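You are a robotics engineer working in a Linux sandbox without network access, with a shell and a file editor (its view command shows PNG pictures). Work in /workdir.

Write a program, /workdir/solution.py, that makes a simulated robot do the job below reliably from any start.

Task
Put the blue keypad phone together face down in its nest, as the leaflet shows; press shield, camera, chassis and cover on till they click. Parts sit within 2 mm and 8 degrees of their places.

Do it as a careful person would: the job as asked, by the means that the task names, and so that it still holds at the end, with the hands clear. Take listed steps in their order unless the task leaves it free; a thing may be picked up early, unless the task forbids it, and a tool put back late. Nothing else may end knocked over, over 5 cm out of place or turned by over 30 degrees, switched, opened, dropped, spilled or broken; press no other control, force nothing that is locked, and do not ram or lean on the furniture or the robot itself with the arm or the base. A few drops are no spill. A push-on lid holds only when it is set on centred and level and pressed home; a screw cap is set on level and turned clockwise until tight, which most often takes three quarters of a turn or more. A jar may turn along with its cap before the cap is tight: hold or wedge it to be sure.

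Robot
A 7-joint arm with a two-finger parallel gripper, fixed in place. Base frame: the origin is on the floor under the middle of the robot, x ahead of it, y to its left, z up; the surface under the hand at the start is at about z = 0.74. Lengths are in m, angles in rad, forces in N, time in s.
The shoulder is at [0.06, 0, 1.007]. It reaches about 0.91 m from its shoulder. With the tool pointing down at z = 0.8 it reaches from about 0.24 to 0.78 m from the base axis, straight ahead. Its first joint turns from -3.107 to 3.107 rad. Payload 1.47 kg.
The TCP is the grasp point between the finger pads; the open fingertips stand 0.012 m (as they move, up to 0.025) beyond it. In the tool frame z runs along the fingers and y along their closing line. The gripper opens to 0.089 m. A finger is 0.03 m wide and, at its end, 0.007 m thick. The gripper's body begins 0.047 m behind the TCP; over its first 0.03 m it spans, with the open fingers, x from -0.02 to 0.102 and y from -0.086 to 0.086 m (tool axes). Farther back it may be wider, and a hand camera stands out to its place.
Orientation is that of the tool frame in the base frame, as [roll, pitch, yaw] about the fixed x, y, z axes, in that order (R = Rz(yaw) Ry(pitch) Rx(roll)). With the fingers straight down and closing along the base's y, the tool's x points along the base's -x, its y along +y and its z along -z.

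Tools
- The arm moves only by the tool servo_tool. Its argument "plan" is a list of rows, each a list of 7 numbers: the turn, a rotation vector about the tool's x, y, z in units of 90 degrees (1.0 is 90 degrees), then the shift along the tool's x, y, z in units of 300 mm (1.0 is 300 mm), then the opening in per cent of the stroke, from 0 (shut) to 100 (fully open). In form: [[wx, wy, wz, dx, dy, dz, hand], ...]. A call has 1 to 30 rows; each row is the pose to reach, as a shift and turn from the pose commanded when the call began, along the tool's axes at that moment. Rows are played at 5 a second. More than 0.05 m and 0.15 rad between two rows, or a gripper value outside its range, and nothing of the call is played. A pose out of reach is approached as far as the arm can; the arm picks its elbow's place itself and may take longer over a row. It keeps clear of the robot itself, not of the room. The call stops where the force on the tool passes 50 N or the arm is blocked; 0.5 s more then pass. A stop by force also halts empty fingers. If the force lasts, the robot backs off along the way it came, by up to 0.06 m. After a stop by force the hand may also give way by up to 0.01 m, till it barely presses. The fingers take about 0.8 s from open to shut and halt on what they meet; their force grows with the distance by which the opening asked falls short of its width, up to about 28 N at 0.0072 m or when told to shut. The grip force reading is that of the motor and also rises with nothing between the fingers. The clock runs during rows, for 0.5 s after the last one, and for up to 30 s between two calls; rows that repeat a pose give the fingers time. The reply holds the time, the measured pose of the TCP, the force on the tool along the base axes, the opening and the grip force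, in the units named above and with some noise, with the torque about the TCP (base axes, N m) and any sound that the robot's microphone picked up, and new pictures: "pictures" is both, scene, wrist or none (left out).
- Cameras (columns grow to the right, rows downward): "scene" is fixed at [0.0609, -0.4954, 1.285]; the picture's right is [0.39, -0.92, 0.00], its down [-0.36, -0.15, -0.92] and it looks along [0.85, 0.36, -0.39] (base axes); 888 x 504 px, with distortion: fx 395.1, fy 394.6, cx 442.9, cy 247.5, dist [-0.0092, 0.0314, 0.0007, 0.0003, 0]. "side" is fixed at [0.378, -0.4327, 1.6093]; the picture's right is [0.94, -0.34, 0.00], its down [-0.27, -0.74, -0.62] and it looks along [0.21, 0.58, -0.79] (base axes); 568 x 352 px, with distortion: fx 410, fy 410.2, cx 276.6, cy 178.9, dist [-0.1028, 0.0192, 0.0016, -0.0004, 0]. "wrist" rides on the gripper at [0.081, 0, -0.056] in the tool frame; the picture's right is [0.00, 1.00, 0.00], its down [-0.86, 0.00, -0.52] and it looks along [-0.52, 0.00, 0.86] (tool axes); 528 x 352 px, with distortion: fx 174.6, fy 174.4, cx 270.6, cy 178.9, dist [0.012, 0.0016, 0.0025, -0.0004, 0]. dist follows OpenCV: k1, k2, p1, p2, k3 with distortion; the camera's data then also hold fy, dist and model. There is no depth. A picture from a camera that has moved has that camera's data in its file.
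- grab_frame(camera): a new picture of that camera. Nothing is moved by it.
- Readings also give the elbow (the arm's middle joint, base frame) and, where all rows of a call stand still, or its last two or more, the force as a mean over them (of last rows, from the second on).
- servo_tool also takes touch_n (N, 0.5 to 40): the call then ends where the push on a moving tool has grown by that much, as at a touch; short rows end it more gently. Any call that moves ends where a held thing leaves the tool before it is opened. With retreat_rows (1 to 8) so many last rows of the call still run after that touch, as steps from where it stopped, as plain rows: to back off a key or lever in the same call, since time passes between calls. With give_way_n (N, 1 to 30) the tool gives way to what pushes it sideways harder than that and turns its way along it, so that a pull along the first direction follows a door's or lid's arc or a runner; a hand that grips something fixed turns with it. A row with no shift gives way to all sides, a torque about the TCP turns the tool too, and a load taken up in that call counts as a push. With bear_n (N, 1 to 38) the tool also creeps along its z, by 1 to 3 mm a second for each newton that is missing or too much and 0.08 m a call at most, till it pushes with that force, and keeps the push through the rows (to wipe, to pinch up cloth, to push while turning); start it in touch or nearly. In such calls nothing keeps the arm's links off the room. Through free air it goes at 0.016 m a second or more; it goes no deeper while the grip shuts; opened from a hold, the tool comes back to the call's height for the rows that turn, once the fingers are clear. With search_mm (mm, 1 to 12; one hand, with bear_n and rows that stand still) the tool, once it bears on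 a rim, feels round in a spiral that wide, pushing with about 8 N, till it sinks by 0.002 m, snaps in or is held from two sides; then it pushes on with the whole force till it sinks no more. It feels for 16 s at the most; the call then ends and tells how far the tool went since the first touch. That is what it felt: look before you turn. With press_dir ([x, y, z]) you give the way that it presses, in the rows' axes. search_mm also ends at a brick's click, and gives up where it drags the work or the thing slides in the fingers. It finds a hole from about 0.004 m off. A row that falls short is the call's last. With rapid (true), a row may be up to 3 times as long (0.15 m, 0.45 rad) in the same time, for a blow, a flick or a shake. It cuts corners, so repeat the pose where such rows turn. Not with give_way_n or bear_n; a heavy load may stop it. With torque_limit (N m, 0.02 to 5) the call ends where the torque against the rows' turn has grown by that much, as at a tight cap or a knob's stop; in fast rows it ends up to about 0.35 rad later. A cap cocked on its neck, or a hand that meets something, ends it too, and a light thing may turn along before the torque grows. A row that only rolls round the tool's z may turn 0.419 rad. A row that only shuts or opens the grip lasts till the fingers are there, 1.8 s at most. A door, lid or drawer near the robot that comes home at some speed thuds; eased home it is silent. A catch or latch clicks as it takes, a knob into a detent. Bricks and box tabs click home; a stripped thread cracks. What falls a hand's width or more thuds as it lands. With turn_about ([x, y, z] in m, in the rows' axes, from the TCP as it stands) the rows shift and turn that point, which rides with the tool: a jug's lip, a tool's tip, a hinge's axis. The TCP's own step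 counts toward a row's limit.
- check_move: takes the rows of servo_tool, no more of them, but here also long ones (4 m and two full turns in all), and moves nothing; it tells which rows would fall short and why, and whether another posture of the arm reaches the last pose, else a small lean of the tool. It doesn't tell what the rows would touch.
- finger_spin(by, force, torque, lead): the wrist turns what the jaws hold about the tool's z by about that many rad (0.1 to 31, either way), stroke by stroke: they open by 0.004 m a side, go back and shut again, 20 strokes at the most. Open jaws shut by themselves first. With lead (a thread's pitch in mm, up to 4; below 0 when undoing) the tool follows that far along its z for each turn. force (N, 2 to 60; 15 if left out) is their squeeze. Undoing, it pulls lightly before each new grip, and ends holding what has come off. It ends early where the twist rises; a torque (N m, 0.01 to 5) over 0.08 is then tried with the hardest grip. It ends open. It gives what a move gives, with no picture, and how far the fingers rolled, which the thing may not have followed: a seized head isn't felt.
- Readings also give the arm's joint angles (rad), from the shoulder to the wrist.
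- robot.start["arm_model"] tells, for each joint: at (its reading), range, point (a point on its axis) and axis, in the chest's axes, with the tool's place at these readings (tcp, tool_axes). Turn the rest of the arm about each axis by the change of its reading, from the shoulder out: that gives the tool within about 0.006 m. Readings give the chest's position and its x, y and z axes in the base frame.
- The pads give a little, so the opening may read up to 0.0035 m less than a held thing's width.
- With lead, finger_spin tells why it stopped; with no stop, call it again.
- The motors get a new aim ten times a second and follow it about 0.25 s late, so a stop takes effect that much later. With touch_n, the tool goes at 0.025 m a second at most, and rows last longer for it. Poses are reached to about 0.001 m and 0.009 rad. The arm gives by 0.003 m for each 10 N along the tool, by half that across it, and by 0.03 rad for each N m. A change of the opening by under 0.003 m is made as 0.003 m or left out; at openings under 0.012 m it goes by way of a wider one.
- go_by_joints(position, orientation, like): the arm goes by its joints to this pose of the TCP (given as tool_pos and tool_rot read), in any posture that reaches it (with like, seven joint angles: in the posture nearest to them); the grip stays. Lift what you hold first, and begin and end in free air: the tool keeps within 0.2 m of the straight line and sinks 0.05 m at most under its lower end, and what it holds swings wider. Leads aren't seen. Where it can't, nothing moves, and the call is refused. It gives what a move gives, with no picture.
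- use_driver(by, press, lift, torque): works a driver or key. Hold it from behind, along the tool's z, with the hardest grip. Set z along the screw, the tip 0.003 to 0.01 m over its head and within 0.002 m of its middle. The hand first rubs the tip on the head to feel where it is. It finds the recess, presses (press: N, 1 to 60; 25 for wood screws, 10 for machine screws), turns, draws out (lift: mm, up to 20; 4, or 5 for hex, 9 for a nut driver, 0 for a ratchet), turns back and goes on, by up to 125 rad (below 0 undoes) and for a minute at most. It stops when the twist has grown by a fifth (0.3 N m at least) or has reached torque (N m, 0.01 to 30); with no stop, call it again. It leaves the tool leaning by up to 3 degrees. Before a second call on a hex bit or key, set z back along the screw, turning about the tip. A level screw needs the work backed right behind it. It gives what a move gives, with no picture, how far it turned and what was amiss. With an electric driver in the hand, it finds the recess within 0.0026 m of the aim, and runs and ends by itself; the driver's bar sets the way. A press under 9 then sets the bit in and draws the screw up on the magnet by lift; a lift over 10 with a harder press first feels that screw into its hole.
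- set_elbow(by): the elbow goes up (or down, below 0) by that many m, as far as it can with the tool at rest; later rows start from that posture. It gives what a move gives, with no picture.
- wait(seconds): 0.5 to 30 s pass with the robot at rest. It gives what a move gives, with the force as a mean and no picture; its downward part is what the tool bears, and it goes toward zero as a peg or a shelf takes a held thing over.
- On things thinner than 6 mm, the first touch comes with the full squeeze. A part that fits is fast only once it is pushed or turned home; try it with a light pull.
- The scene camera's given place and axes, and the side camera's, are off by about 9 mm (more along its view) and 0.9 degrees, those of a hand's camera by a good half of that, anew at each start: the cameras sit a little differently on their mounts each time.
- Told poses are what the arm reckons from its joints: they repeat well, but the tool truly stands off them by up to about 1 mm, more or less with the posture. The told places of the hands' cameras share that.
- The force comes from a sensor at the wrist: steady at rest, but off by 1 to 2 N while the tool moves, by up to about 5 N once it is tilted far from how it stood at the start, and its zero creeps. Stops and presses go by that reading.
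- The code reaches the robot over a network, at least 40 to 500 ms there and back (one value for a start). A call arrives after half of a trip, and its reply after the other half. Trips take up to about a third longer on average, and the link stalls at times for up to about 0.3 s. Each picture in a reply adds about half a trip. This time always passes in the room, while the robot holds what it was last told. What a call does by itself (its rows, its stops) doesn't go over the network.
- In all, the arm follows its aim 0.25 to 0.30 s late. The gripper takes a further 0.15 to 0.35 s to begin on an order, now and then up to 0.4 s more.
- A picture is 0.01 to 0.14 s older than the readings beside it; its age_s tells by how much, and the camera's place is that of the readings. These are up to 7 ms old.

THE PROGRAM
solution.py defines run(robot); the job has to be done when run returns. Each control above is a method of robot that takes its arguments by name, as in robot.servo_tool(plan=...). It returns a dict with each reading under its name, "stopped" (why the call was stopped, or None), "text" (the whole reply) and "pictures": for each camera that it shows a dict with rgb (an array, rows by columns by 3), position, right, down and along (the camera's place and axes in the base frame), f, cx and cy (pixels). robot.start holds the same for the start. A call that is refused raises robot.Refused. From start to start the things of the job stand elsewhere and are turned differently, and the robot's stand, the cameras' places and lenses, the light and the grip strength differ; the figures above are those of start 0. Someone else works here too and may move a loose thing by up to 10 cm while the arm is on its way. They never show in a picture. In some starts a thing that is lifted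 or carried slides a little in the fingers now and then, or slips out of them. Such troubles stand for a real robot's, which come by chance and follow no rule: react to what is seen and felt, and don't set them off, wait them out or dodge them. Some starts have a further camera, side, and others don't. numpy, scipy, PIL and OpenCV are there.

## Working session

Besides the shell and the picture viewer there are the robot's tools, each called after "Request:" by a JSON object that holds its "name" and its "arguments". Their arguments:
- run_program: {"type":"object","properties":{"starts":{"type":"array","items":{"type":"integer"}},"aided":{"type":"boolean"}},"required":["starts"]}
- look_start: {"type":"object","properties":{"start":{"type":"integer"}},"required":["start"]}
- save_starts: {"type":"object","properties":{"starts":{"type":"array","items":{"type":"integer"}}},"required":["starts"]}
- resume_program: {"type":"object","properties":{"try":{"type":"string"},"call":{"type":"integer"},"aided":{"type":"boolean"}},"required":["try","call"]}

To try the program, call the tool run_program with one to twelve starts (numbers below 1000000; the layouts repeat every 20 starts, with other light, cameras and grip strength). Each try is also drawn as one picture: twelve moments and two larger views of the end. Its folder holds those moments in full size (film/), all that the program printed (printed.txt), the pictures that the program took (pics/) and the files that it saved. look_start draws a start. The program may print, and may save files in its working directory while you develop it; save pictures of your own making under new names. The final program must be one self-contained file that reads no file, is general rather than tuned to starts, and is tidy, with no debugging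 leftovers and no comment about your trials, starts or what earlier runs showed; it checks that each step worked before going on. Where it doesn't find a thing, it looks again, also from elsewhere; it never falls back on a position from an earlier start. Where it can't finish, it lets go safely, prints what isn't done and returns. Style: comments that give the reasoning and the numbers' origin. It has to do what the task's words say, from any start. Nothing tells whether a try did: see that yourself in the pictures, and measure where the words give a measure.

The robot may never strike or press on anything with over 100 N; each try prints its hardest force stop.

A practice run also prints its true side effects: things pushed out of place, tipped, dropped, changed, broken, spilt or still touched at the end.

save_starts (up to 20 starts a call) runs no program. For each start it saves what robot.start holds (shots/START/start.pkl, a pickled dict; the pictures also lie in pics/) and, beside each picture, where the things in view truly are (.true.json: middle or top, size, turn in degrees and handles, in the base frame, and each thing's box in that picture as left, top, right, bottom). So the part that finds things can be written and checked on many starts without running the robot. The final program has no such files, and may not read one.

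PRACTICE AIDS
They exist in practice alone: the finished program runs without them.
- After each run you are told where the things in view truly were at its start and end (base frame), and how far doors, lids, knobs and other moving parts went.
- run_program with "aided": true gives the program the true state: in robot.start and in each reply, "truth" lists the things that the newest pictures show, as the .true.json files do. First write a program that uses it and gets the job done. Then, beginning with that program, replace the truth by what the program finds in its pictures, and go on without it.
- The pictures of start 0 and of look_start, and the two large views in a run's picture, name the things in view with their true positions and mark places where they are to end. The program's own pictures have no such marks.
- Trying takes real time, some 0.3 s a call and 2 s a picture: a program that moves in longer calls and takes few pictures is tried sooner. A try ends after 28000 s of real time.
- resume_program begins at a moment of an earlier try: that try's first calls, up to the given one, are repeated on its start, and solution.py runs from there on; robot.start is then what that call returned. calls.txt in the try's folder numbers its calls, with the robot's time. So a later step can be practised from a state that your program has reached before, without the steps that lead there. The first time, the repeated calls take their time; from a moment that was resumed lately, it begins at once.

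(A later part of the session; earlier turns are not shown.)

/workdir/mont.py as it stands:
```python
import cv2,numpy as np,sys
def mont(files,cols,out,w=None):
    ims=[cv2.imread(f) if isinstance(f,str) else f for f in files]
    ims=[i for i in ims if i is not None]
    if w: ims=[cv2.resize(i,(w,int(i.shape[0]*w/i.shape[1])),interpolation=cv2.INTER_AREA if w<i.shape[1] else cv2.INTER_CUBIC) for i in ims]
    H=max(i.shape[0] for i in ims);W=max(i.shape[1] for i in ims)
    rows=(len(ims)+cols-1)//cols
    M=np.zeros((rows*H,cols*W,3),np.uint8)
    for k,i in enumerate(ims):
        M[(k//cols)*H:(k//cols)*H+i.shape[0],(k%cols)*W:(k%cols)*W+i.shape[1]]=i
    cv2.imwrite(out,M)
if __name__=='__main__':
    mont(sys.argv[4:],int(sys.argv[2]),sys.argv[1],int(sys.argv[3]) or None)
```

```bash
cd /workdir && sed -e 's/\[.mean force.*$//' runs/008_start14/printed.txt | head -130; ls runs/008_start14 | head -20
```

```text
#3 nest? 0.40 (0.68 1.00 [639.88 -12.70 753.00 -90.10°])
#5 cal 0.78 1.00 [637.26 -6.99 760.97 -90.03°]
#7 cal 0.67 0.91 [641.98 -3.72 761.50 -89.88°]
#9 cal 0.72 0.99 [636.67 -5.09 761.25 -89.99°]
#11 cal 0.76 1.00 [636.59 -6.55 761.01 -90.15°]
#13 cal 0.72 1.00 [640.46 -6.58 761.59 -89.93°]
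#16 floor 755.37 [0.2, -0.4, 0.5]
#17 X [-1.67 -1.81  5.74] [ 0.35 -0.41 -0.12] nest [639.28 -3.93 755.37 -90.04°]
#17   res [ 0.02  0.41  0.47 -0.03  0.36 -0.03]
#17   res [ 0.05 -0.03 -0.2  -0.12 -0.16 -0.05]
#17   res [-0.11  0.13  0.08 -0.31  0.12  0.05]
#17   res [ 0.15  0.48  0.23 -0.14  0.03  0.03]
#17   res [-0.03 -0.51 -0.04  0.05 -0.02 -0.  ]
#25 cands shell [(0.65, array([521., 154.])), (0.51, array([524., 154.])), (0.41, array([625., 140.])), (0.37, array([645.,  85.])), (0.36, array([469., 168.]))]
#25 grip shell 0 0 0
#27 grip shell 0 0 0
#29 located shell 0.62 0.52 [520.56 150.21 755.36 -99.63°] 0.58 [520.42 150.27 754.83 -99.67°]
#33   probe top - seen top -5.46
#37 landed True [-0.11 -0.1  -0.22  0.04]
#38 gripped 53.40 18.30 [0.0, -0.4, 0.4] [-0.01 -0.19  0.08  0.04]
#39   in grip 0.67 [ 0.6  -0.29 -0.   -0.    0.    0.27]
#42   carried 0.65 [ 0.17 -0.35 -0.16  0.15  0.29 -0.08] 53.40 18.50
#51   hover False [ 0.12 -0.09 -0.49  0.17]
#52   touch True [0.32 0.11 1.81 0.17] [-0.3, -0.4, 0.5]
#54   released [0.41 0.19 1.91 0.17] [0.1, -0.4, 0.2] 
#58   result 0.60 [-0.24  0.25  0.93  0.04  0.38 -0.17]
#58 cands menu pad [(0.66, array([ 522., -150.])), (0.44, array([ 523., -150.])), (0.36, array([ 632., -284.])), (0.33, array([ 633., -284.])), (0.32, array([ 682., -176.]))]
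#58 grip menu pad 0 0 0
#60 grip menu pad 0 0 0
#62 located menu pad 0.61 0.67 [522.97 -149.74 755.37 -73.78°] 0.67 [522.98 -149.74 754.77 -73.80°]
#66   probe top - seen top -0.70
#69 landed True [-0.1  -0.29 -0.54 -0.09]
#70 gripped 37.80 0.10 [0.0, -0.6, 0.4] [-0.06 -0.27 -0.44 -0.09]
#71   in grip -0.20 [ 0.01 -1.04  0.   -0.   -0.   -7.64]
#74   carried -0.01 [ 0.38  2.38 -0.02 -0.01  0.02  1.78] 37.80 0.10
#74   carrier 0.61 [ 0.03  0.07  0.   -0.    0.    0.03]
#77   hover True [-0.16  0.16  0.08  0.07]
#78   touch True [-0.06  0.06  3.98  0.07] [-0.4, -0.6, 1.0]
#80   released [-0.06  0.06  3.98 -0.12] [-0.2, -0.5, 0.3] 
#84   result 0.63 [ 0.19 -1.86 -3.33  4.1   0.08  0.8 ]
#88   pat: top above floor 0.90 seen 1.61
#89 cands number pad [(0.81, array([ 686., -174.])), (0.51, array([ 680., -152.])), (0.49, array([ 668., -181.])), (0.38, array([ 510., -154.])), (0.35, array([647., 131.]))]
#89 grip number pad 0 0 0
#91 grip number pad 0 0 0
#93 located number pad 0.80 0.93 [686.89 -175.13 755.38 -73.76°] 0.94 [686.85 -175.14 755.76 -73.77°]
#97   probe top - seen top -1.59
#100 landed True [ 0.   -0.36 -0.03 -0.31]
#101 gripped 41.00 5.60 [-0.2, -0.6, 0.5] [ 0.1  -0.46  0.27 -0.31]
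#102   in grip 0.88 [ 0.02 -0.72  0.   -0.   -0.   -1.5 ]
#105   carried 0.90 [-0.25 -0.31  0.38 -0.17 -1.76 -0.75] 40.20 3.20
#105   carrier 0.53 [-0.24 -0.59  0.   -0.    0.    0.12]
#114   hover False [-0.08  0.15  0.3  -0.08]
#115   touch True [ 0.42  0.25  3.2  -0.08] [-0.2, -0.4, 0.7]
#117   released [-0.37  0.45  3.2  -0.08] [-0.3, -0.4, 0.4] 
#121   result 0.95 [ 0.05  0.24  0.19  0.74 -0.11 -0.11]
#125   pat: top above floor 3.60 seen 5.13
#126 cands earpiece [(0.67, array([ 591., -128.])), (0.41, array([590., 244.])), (0.41, array([ 588., -117.])), (0.4, array([598., 330.])), (0.4, array([ 710., -235.]))]
#126 grip earpiece 0 0 0
#128 grip earpiece 0 0 0
#130 located earpiece 0.71 0.90 [592.43 -126.45 755.37 -73.65°] 0.88 [592.43 -126.45 754.57 -73.69°]
#134   probe top - seen top -1.01
#138 landed True [ 0.13 -0.4   0.25  0.17]
#139 gripped 12.90 0.20 [0.3, 0.0, 2.0] [-0.02 -0.68  1.25  0.17]
#140   in grip 0.71 [ 0.71  0.18  0.   -0.   -0.   -0.57]
#143   carried 0.37 [-1.45 -0.2   0.    0.02  0.05  5.41] 12.90 0.10
#143   carrier 0.78 [-0.05  0.44 -0.    0.    0.   -0.16]
#150   hover True [ 0.22  0.03 -0.47  0.06]
#151   touch False [ 0.52  0.03 -0.97  0.06] [0.3, -0.1, 1.5]
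#153   released [ 0.67 -0.7  -0.97  0.05] [-0.4, -1.2, 3.3] 
#157   result 0.57 [-0.62 -0.49 -1.45 -7.98  2.48  1.64]
#161   pat: top above floor 2.80 seen 3.68
#162 cands screen [(0.84, array([ 665., -103.])), (0.29, array([667., 316.])), (0.28, array([ 665., -111.])), (0.28, array([ 577., -286.])), (0.27, array([ 579., -299.]))]
#162 grip screen 0 0 0
#164 grip screen 0 0 0
#166 located screen 0.85 0.88 [665.56 -103.19 755.37 -73.77°] 0.84 [665.60 -103.17 755.18 -73.75°]
#170   probe top - seen top -1.31
#174 landed True [ 0.49  0.4   0.04 -0.23]
#175 gripped 37.80 0.00 [-0.2, -0.3, 0.9] [-0.71  0.   -0.26 -0.03]
#176   in grip 0.24 [ 3.02 -0.89  0.   -0.    0.   10.43]
#179   carried 0.36 [0.7  0.29 0.02 0.06 0.   0.14] 37.80 0.00
#179   carrier 0.80 [-0.32  0.26 -0.    0.    0.   -0.44]
#180   hover True [-0.16 -0.16 -0.14  0.01]
#181   touch True [0.09 0.34 3.06 0.01] [-0.5, -0.2, 1.5]
#183   released [0.09 0.33 3.06 0.01] [-0.2, -0.2, 0.8] 
#187   result 0.04 [ 0.93  0.59 -0.14 -2.1  -0.09  1.28]
#191   pat: top above floor 1.10 seen 4.99
#192 cands board [(0.78, array([549., 321.])), (0.36, array([554., 321.])), (0.34, array([622.,  78.])), (0.32, array([498., 244.])), (0.31, array([612.,  78.]))]
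#192 grip board 0 0 0
#194 grip board 0 0 0
#196 located board 0.68 0.68 [551.43 324.02 755.37 -100.19°] 0.66 [551.38 324.04 755.45 -100.07°]
#200   probe top - seen top 0.62
#204 landed True [-0.44 -0.1  -0.48 -0.11]
#205 gripped 44.50 0.00 [-0.3, 0.0, 0.9] [-0.62  0.84 -0.08 -0.01]
#206   in grip -0.04 [ 1.5   0.22 -0.    0.   -0.    2.66]
#209   carried 0.02 [ 0.48 -1.04  0.01  0.03  0.   -1.35] 44.50 0.00
#209   carrier 0.69 [-0.01  0.28  0.    0.    0.   -0.68]
#215   hover True [-0.09 -0.04 -0.39 -0.26]
#216   touch True [-0.06 -0.04  2.51 -0.14] [0.2, -0.2, 0.9]
#218   released [ 0.04 -0.03  2.51 -0.26] [0.1, -0.4, 0.8] 
#222   result 0.22 [ 0.56  0.48  1.13 -0.53  0.37  0.84]
#226   pat: top above floor 3.70 seen 7.36
#227 cands camera [(0.8, array([ 606., -178.])), (0.68, array([ 608., -178.])), (0.58, array([521., 231.])), (0.57, array([524., 249.])), (0.55, array([ 606., -178.]))]
#227 grip camera 0 0 0
#229 grip camera 0 0 0
#231 located camera 0.83 0.91 [607.14 -177.18 755.37 -73.97°] 0.88 [607.18 -177.20 754.50 -73.84°]
#235   probe top - seen top -1.03
#238 landed True [-0.13  0.09 -0.15  0.2 ]
#239 gripped 9.00 18.50 [0.2, -0.3, 0.9] [-0.03 -0.01  0.05  0.2 ]
#240   in grip 0.72 [ 0.11 -0.84 -0.    0.   -0.   -1.17]
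#243   carried 0.75 [-1.27 -1.   -0.08  0.27  0.01  0.67] 9.00 18.70
#243   carrier 0.16 [-0.14 -0.6  -0.    0.    0.    0.38]
#252   hover False [ 0.33 -0.17 -0.19 -0.03]
#253   touch False [ 0.08 -0.27 -2.19 -0.03] [-0.1, -0.2, 0.8]
#255   released [ 0.13 -0.27 -1.99 -0.03] [-0.2, -0.4, 0.9] 
#259   result 0.07 [ 0.02 -1.47  2.34 -0.7   1.99 -9.5 ]
#263   pat: top above floor 8.40 seen 14.69
#264   press 8 6.80 [-1.6, -0.4, 7.3] 
#265   press 14 6.80 [-3.4, -0.4, 13.0] 
#266   press 20 6.80 [-5.0, 0.5, 19.5] 
#267   press 26 6.10 [-6.7, 0.3, 25.1] 
#268   press 32 6.10 [-9.0, 0.3, 31.0] 
#269   press 38 5.70 [-11.4, 0.3, 38.1] 
#271   pat: top above floor 7.00
#272 cands shield [(0.49, array([ 707., -249.])), (0.43, array([690., 137.])), (0.42, array([ 492., -137.])), (0.42, array([ 744., -267.])), (0.41, array([683., 103.]))]
#272 grip shield 0 0 0
#274 grip shield 0 0 0
#276 located shield 0.50 0.79 [708.01 -249.18 755.37 -73.89°] 0.73 [708.02 -249.19 755.11 -73.87°]
#280   probe top - seen top -0.54
#284 landed True [ 0.32  0.02 -0.14  0.22]
#285 gripped 29.30 18.60 [-0.3, -0.1, 0.8] [ 0.31  0.04 -0.04  0.22]
calls.txt
film
film.png
ov_029_shell_a0.jpg
ov_029_shell_a1.jpg
ov_042_shell_b0.jpg
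ov_042_shell_c0.jpg
ov_053_shell_e0.jpg
ov_058_shell_f0.jpg
ov_058_shell_f1.jpg
ov_062_menu-pad_a0.jpg
ov_062_menu-pad_a1.jpg
ov_074_menu-pad_b0.jpg
ov_074_menu-pad_c0.jpg
ov_074_menu-pad_d0.jpg
ov_079_menu-pad_e0.jpg
ov_084_menu-pad_f0.jpg
ov_084_menu-pad_f1.jpg
ov_093_number-pad_a0.jpg
ov_093_number-pad_a1.jpg
```

```bash
cd /workdir && sed -e 's/\[.mean force.*$//' runs/008_start14/printed.txt | grep -E 'located|probe|gripped|in grip|carried' | sed -n '41,75p' | cut -c1-150; python - <<'EOF'
import glob
from mont import mont
import cv2
fs=[f for n in ('menu-pad','number-pad','earpiece','screen','board','camera','motor','torch','SIM','speaker','chassis','battery') for f in glob.glob(f'runs/008_start14/ov_*_{n}_b0.jpg')]
ims=[]
for f in fs:
    im=cv2.imread(f);s=400/max(im.shape[:2]);ims.append(cv2.resize(im,None,fx=s,fy=s,interpolation=cv2.INTER_AREA))
mont(ims,4,'v/a.png')
EOF
```

```text
#319 located motor 0.91 0.82 [635.87 -278.16 755.37 -90.04°] 0.72 [635.87 -278.16 754.77 -90.04°]
#323   probe top - seen top -1.00
#330 gripped 5.50 0.10 [0.5, -0.3, 2.4] [ 0.69 -0.21  1.23 -0.12]
#331   in grip 0.25 [-0.16  0.08 -0.   -0.   -0.   -4.66]
#334   carried -0.21 [-0.02  0.72 -0.   -0.   -0.    0.05] 5.90 0.00
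#355 located torch 0.78 0.94 [621.91 -228.42 755.37 -73.84°] 0.71 [621.90 -228.42 754.74 -73.99°]
#359   probe top - seen top -0.97
#365 gripped 3.90 0.10 [0.0, -0.6, 0.5] [-0.13  0.17 -0.04 -0.26]
#366   in grip -0.35 [ 1.69  0.16 -0.    0.    0.    1.14]
#369   carried -0.26 [ 0.21  0.42  0.   -0.   -0.    0.26] 3.90 0.00
#395 located SIM 0.81 0.77 [564.04 -291.24 755.37 -73.59°] 0.77 [564.07 -291.20 754.58 -73.77°]
#399   probe top - seen top -0.71
#404 gripped 25.00 17.80 [-0.2, -0.6, 1.2] [-0.36  0.18 -0.2  -0.11]
#405   in grip 0.58 [-0.55 -0.66  0.   -0.    0.    1.69]
#408   carried 0.46 [-0.45 -0.96  0.07 -0.32  0.07  0.58] 25.00 17.50
#433 located speaker 0.81 0.90 [543.98 -221.64 755.37 -73.59°] 0.91 [543.97 -221.65 755.91 -73.78°]
#437   probe top - seen top -1.44
#441 gripped 19.10 0.20 [0.5, -1.1, 1.8] [-0.13  0.32  0.51 -0.  ]
#442   in grip 0.71 [ 0.76 -0.77 -0.    0.    0.    9.03]
#445   carried 0.02 [ 0.6  -1.36  0.01 -0.01  0.01  0.03] 18.70 0.00
#466 located chassis 0.55 -0.19 [533.88 239.77 755.37 -100.12°] -0.19 [533.78 239.73 755.89 -100.32°]
#470   probe top - seen top -4.42
#476 gripped 49.90 0.10 [-0.1, -0.7, 0.5] [ 1.93  1.04  5.52 -0.1 ]
#477   in grip -0.23 [ 1.58  1.25  0.    0.   -0.    0.25]
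#480   carried 0.08 [ 0.22  0.75  0.02  0.05 -0.    1.32] 51.10 0.10
#507 located battery 0.76 0.72 [653.03 134.96 755.37 -100.19°] 0.71 [652.96 134.99 755.58 -100.19°]
#511   probe top - seen top -1.01
#515 gripped 25.70 0.50 [-0.1, -1.8, 3.0] [-0.32 -1.43  0.53 -0.16]
#516   in grip 0.04 [-1.7  -2.28 -0.    0.    0.   -2.5 ]
#519   carried -0.06 [ 0.1  -1.38  0.02  0.11 -0.    0.85] 30.40 0.10
#539 located cover 0.53 0.20 [676.03 263.53 755.37 -10.24°] 0.49 [675.81 262.79 754.58 -10.15°]
#543   probe top - seen top -0.51
#547 gripped 53.80 18.10 [0.1, -1.0, 0.6] [ 0.05 -0.13  0.13 -0.09]
#548   in grip 0.65 [ 0.3  -0.02  0.    0.    0.   -0.12]
#551   carried 0.62 [ 0.28  0.14  0.19  0.12 -0.04 -0.03] 53.80 17.90
```

View /workdir/v/a.png

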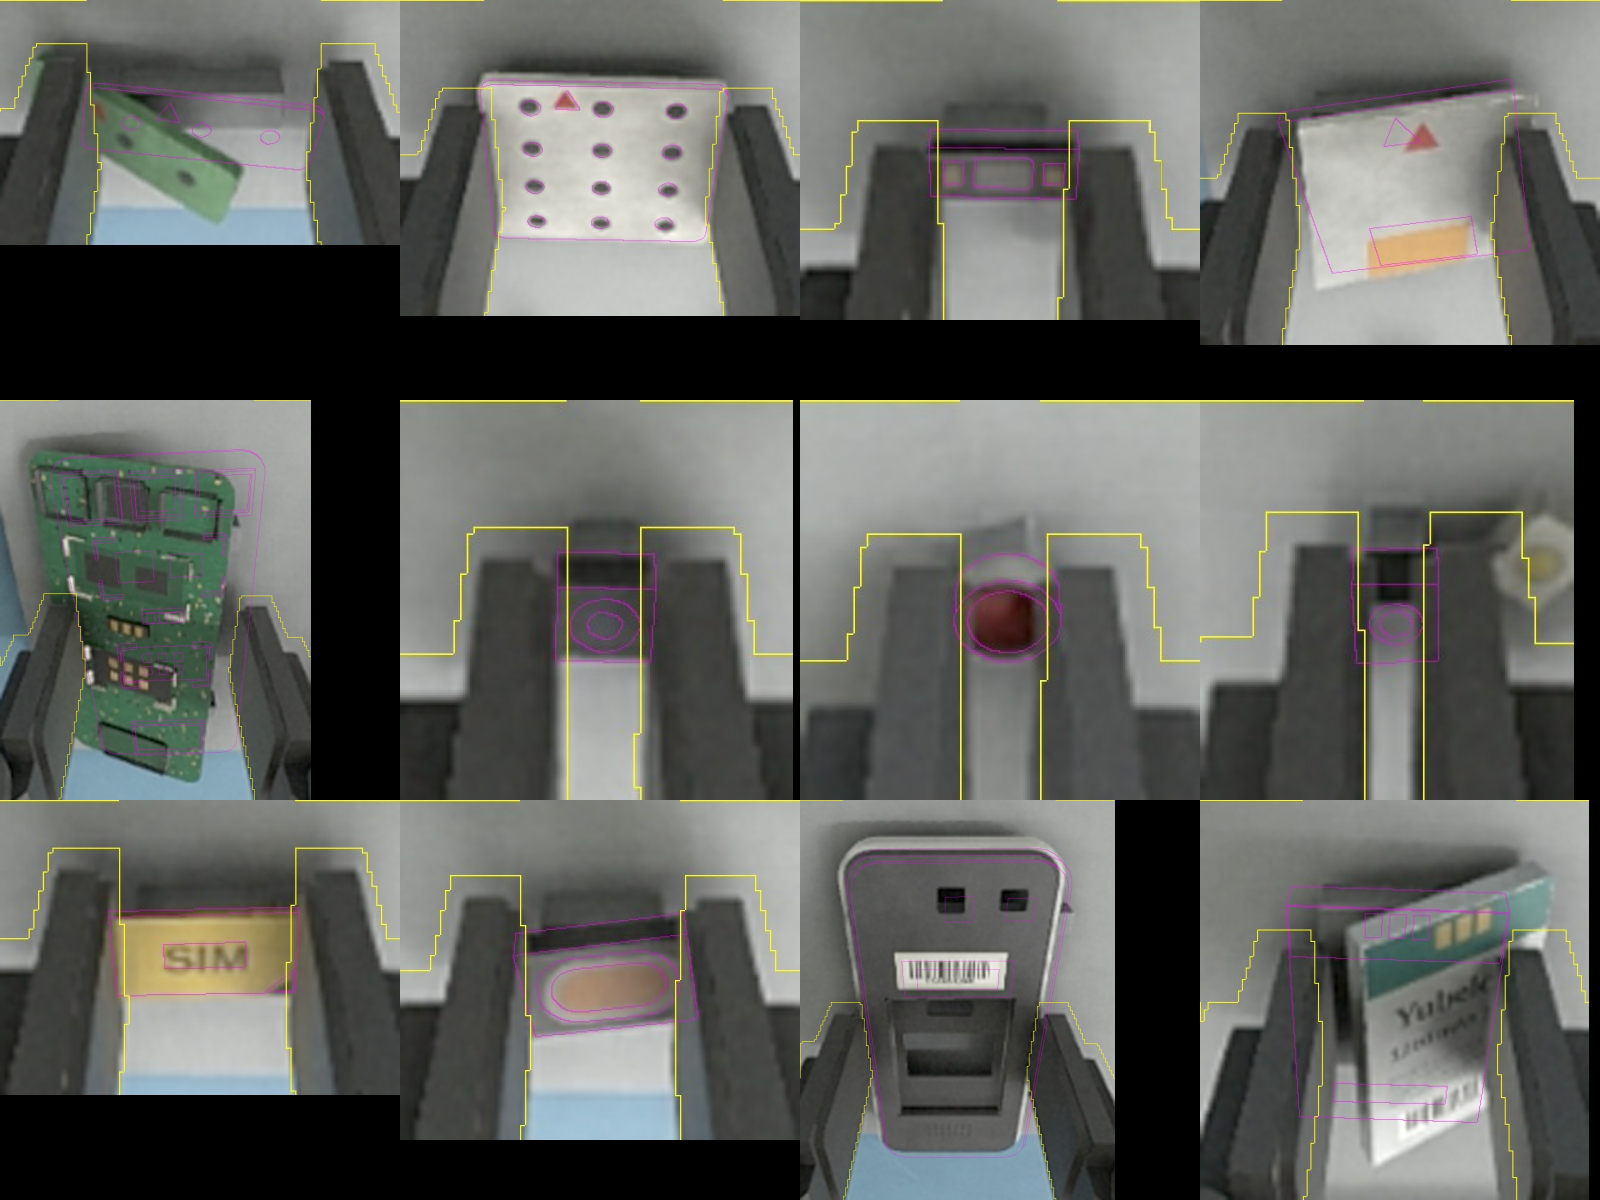

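```bash
cd /workdir && cat src/a_head.py src/b_shapes.py src/c_parts.py
```

```text
from collections import namedtuple

import cv2
import numpy as np
from scipy.optimize import least_squares
from scipy.spatial.transform import Rotation


# ---------------------------------------------------------------------------------------------
# Poses: 4 x 4 matrices, lengths in mm
# ---------------------------------------------------------------------------------------------

def pose(x=0.0, y=0.0, z=0.0, yaw=0.0):
    T = np.eye(4)
    T[:2, :2] = [[np.cos(yaw), -np.sin(yaw)], [np.sin(yaw), np.cos(yaw)]]
    T[:3, 3] = x, y, z
    return T


def twist(v):
    """The pose of a shift v[:3] and a rotation vector v[3:]."""
    T = pose(*v[:3])
    T[:3, :3] = Rotation.from_rotvec(v[3:]).as_matrix()
    return T


def untwist(T):
    return np.r_[T[:3, 3], Rotation.from_matrix(T[:3, :3]).as_rotvec()]


def inv(T):
    return np.linalg.inv(T)


def apply(T, points):
    return np.asarray(points, float) @ T[:3, :3].T + T[:3, 3]


def yaw_of(T):
    return np.arctan2(T[1, 0], T[0, 0])


def wrap(angle, period=2 * np.pi):
    return (angle + period / 2) % period - period / 2


def unit(angle):
    return np.array([np.cos(angle), np.sin(angle)])


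# ---------------------------------------------------------------------------------------------
# Drawings of the things: upright prisms and flat prints
# ---------------------------------------------------------------------------------------------

Solid = namedtuple('Solid', 'outlines z0 z1 top sides')


def rect(w, h, x=0.0, y=0.0, r=0.0):
    """Counter-clockwise outline of a rectangle about (x, y) with corner radius r."""
    arc = np.linspace(0, np.pi / 2, 6) if r else [0.0]
    corners = [(1, 1), (-1, 1), (-1, -1), (1, -1)]
    return np.array([np.array([x + i * (w / 2 - r), y + j * (h / 2 - r)])
                     + r * unit(a + k * np.pi / 2) for k, (i, j) in enumerate(corners) for a in arc])


def disc(d, x=0.0, y=0.0):
    return rect(d, d, x, y, d / 2)


def arrow(w, h, x, y):
    """A triangle that points along +y from its base at y."""
    return np.array([[x - w / 2, y], [x + w / 2, y], [x, y + h]])


def dim(colour, by):
    return tuple(int(by * c) for c in colour)


def prism(outline, z0, z1, top, side=None, holes=()):
    """The walls of holes get less light than the outer ones."""
    side = side or dim(top, 0.8)
    return Solid([outline] + [hole[::-1] for hole in holes], z0, z1, top,
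                 [side] + [dim(side, 0.5)] * len(holes))


def flat(outline, z, colour):
    return prism(outline, z, z, colour)

# The makers' sizes and prints, in mm, measured in rectified close-ups. A part's frame sits in the
# middle of its underside, y toward the phone's top end. Colours are as seen in white light.
MAT, TABLE = (125, 125, 125), (75, 105, 125)
BLACK, RED, GOLD, STEEL = (45, 45, 45), (175, 60, 50), (190, 160, 105), (165, 165, 150)
BLUE, GREEN, CREAM, WHITE = (65, 95, 145), (50, 95, 65), (190, 185, 165), (205, 205, 195)
CORNERS = [(1, 1), (-1, 1), (-1, -1), (1, -1)]


def fence(w, h, x, y):
    """The low wall that rings a seat on the board."""
    return prism(rect(w + 1.4, h + 1.4, x, y), 1, 2.3, BLACK, (26, 26, 26), [rect(w, h, x, y)])


def corner_walls(w, h, y, length, thick, z0, z1, top, side):
    """Eight short walls at the corners of a seat of w by h."""
    walls = [(length, thick, (w - length) / 2, (h + thick) / 2),
             (thick, length, (w + thick) / 2, (h - length) / 2)]
    return [prism(rect(a, b, i * dx, y + j * dy), z0, z1, top, side)
            for i, j in CORNERS for a, b, dx, dy in walls]


def key_mat(length, rows, colour, arrow_y):
    return [prism(rect(42, length, r=2), 2.8, 4, colour), flat(arrow(4, 4, -6.2, arrow_y), 4, RED),
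            *[flat(disc(3.2, x, y), 4, (55, 55, 55)) for x in (-12.5, 0, 12.5) for y in rows]]


NEST = [prism(rect(95.4, 167.4), -12, -8, (130, 135, 135), (70, 75, 75)),
        flat(arrow(18, 12, 0, 69.3), -8, RED),
        *[flat(disc(6.8, 40.2 * i, 76.4 * j), -7, STEEL) for i, j in CORNERS],
        prism(rect(63.6, 129.6), -8, 0, CREAM, (130, 125, 110)),
        *corner_walls(56, 121.8, 0, 22.4, 3.3, 0, 4.2, (191, 186, 166), (130, 125, 110))]

SHELL_INSIDE = rect(49.2, 115.4, r=5.8)
KEY_HOLES = [rect(38.6, 12.5, 0, -5.5, 1), rect(38.6, 36.3, 0, -33, 1)]
DRAWINGS = {
    'shell': [prism(rect(54, 120, r=8), 0, 2.8, BLUE, (66, 95, 145), [SHELL_INSIDE]),
              prism(rect(50.6, 116.6, r=6.5), 2.8, 5.8, BLUE, (66, 95, 145), [SHELL_INSIDE]),
              prism(SHELL_INSIDE, 0, 1.2, (55, 55, 55), None, KEY_HOLES),
              *[flat(hole, 0, (85, 85, 85)) for hole in KEY_HOLES],
              flat(rect(38.4, 38.3, 0, 25, 0.7), 1.2, (135, 150, 148)),
              flat(rect(11.8, 3.8, 0, 51.3), 1.2, (125, 120, 108))],
    'menu pad': key_mat(15, [0], (115, 170, 115), 1.7),
    'number pad': key_mat(39, [-14.55, -4.85, 4.85, 14.55], WHITE, 14.5),
    'earpiece': [prism(rect(16, 7), 0, 3, BLACK), flat(rect(6.3, 4.2, r=0.7), 3, (145, 145, 135)),
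                 flat(rect(2.1, 2.8, -5.5), 3, GOLD), flat(rect(2.1, 2.8, 5.5), 3, GOLD)],
    'screen': [prism(rect(41, 41), 0, 3, (190, 190, 180)), flat(arrow(6.4, 6, 0, 12), 3, RED),
               flat(rect(20, 11, 0, -14.4), 3, (200, 140, 50))],
    'board': [prism(rect(48, 113.6, r=5.5), 0, 1, GREEN),
              fence(11.5, 11.5, -15.1, 47.3), fence(10.5, 10.5, 0, 47.3),
              fence(11.5, 9.5, 15.1, 47.3), fence(23.4, 16.5, 0, -46.3),
              flat(rect(8.1, 8.1, 0, 47.3), 1, BLACK), flat(rect(9.3, 9.3, -6.7, 27.3), 1, BLACK),
              flat(rect(8, 6.9, 6.4, 27.3), 1, BLACK), flat(rect(25, 14.7, 0, -9), 1, BLACK),
              *[flat(rect(2.4, 3.4, x, y), 1, GOLD) for x in (-5.5, -0.8, 3.95) for y in (-6.2, -11.85)],
              prism(rect(11.2, 3.8, 0, 11.1), 1, 2.5, BLACK),
              *[flat(rect(2, 3.2, x, 11.1), 2.5, GOLD) for x in (-3.45, 0, 3.45)],
              *corner_walls(31.4, 17.4, 27.2, 5, 0.6, 1, 2.3, STEEL, STEEL),
              *corner_walls(26.5, 16.6, -9, 5, 0.6, 1, 2.6, STEEL, STEEL)],
    'camera': [prism(rect(9, 9), 0, 5, BLACK, (30, 30, 30)), flat(disc(6.4), 5, (55, 56, 62)),
               flat(disc(3.1), 5, (75, 85, 115))],
    'shield': [prism(rect(30, 16), 0, 3, STEEL),
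               *[flat(disc(1.3, x, y), 3, BLACK) for x in (-8.9, 0, 8.9) for y in (-3.9, 3.9)]],
    'motor': [prism(disc(10), 0, 4, (150, 148, 135)), flat(disc(7.6), 4, RED)],
    'torch': [prism(rect(10, 8), 0, 5, WHITE), flat(disc(5), 5, (165, 165, 150)),
              flat(disc(3), 5, (205, 185, 75))],
    'SIM': [prism(rect(25, 15), 0, 1, (225, 190, 50)), flat(rect(11, 4.4), 1, (150, 125, 35)),
            flat(np.array([[8.4, -7.2], [12.2, -7.2], [12.2, -3.4]]), 1, BLACK)],
    'speaker': [prism(rect(22, 15), 0, 4, BLACK), flat(rect(18.4, 11.3, r=5), 4, STEEL),
                flat(rect(14.8, 7.7, r=3.6), 4, (190, 125, 65))],
    'chassis': [prism(rect(54, 120, r=8), 0, 5.8, (150, 150, 145), (150, 150, 145)),
                prism(rect(51.4, 117.6, r=7.2), 5.8, 7.6, (60, 60, 60)),
                flat(rect(29.6, 11.8, 0, 26.4), 7.6, (230, 230, 215)),
                flat(rect(22, 6.5, 0, 26.4), 7.6, (165, 165, 155)),
                flat(rect(6.7, 6.7, 0, 47.2), 7.6, (25, 25, 25)),
                flat(rect(6.7, 5.8, 15.1, 47.2), 7.6, (25, 25, 25))],
    'battery': [prism(rect(34, 50), 0, 5, (195, 195, 188), (110, 110, 110)),
                flat(rect(33.4, 9.9, 0, 19.85), 5, (62, 112, 102)),
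                *[flat(rect(2.4, 4.5, x, 21.6), 5, GOLD) for x in (-3.7, 0, 3.7)],
                flat(rect(20.6, 4.7, 0, -17.7), 5, (115, 115, 110))],
    'cover': [prism(rect(53.8, 119.8, r=8.3), 1, 6, (58, 90, 145)),
              flat(rect(27.5, 12.5, 6.45, 46.9, 1.2), 6, (38, 38, 36)),
              flat(disc(6.4, 0, 46.9), 6, (58, 65, 82)), flat(disc(5.5, 14.8, 46.9), 6, (225, 218, 165)),
              *[flat(rect(17, 1.2, 0, y), 6, (70, 75, 90)) for y in (-43.4, -45.8, -48.2)]],
}
```

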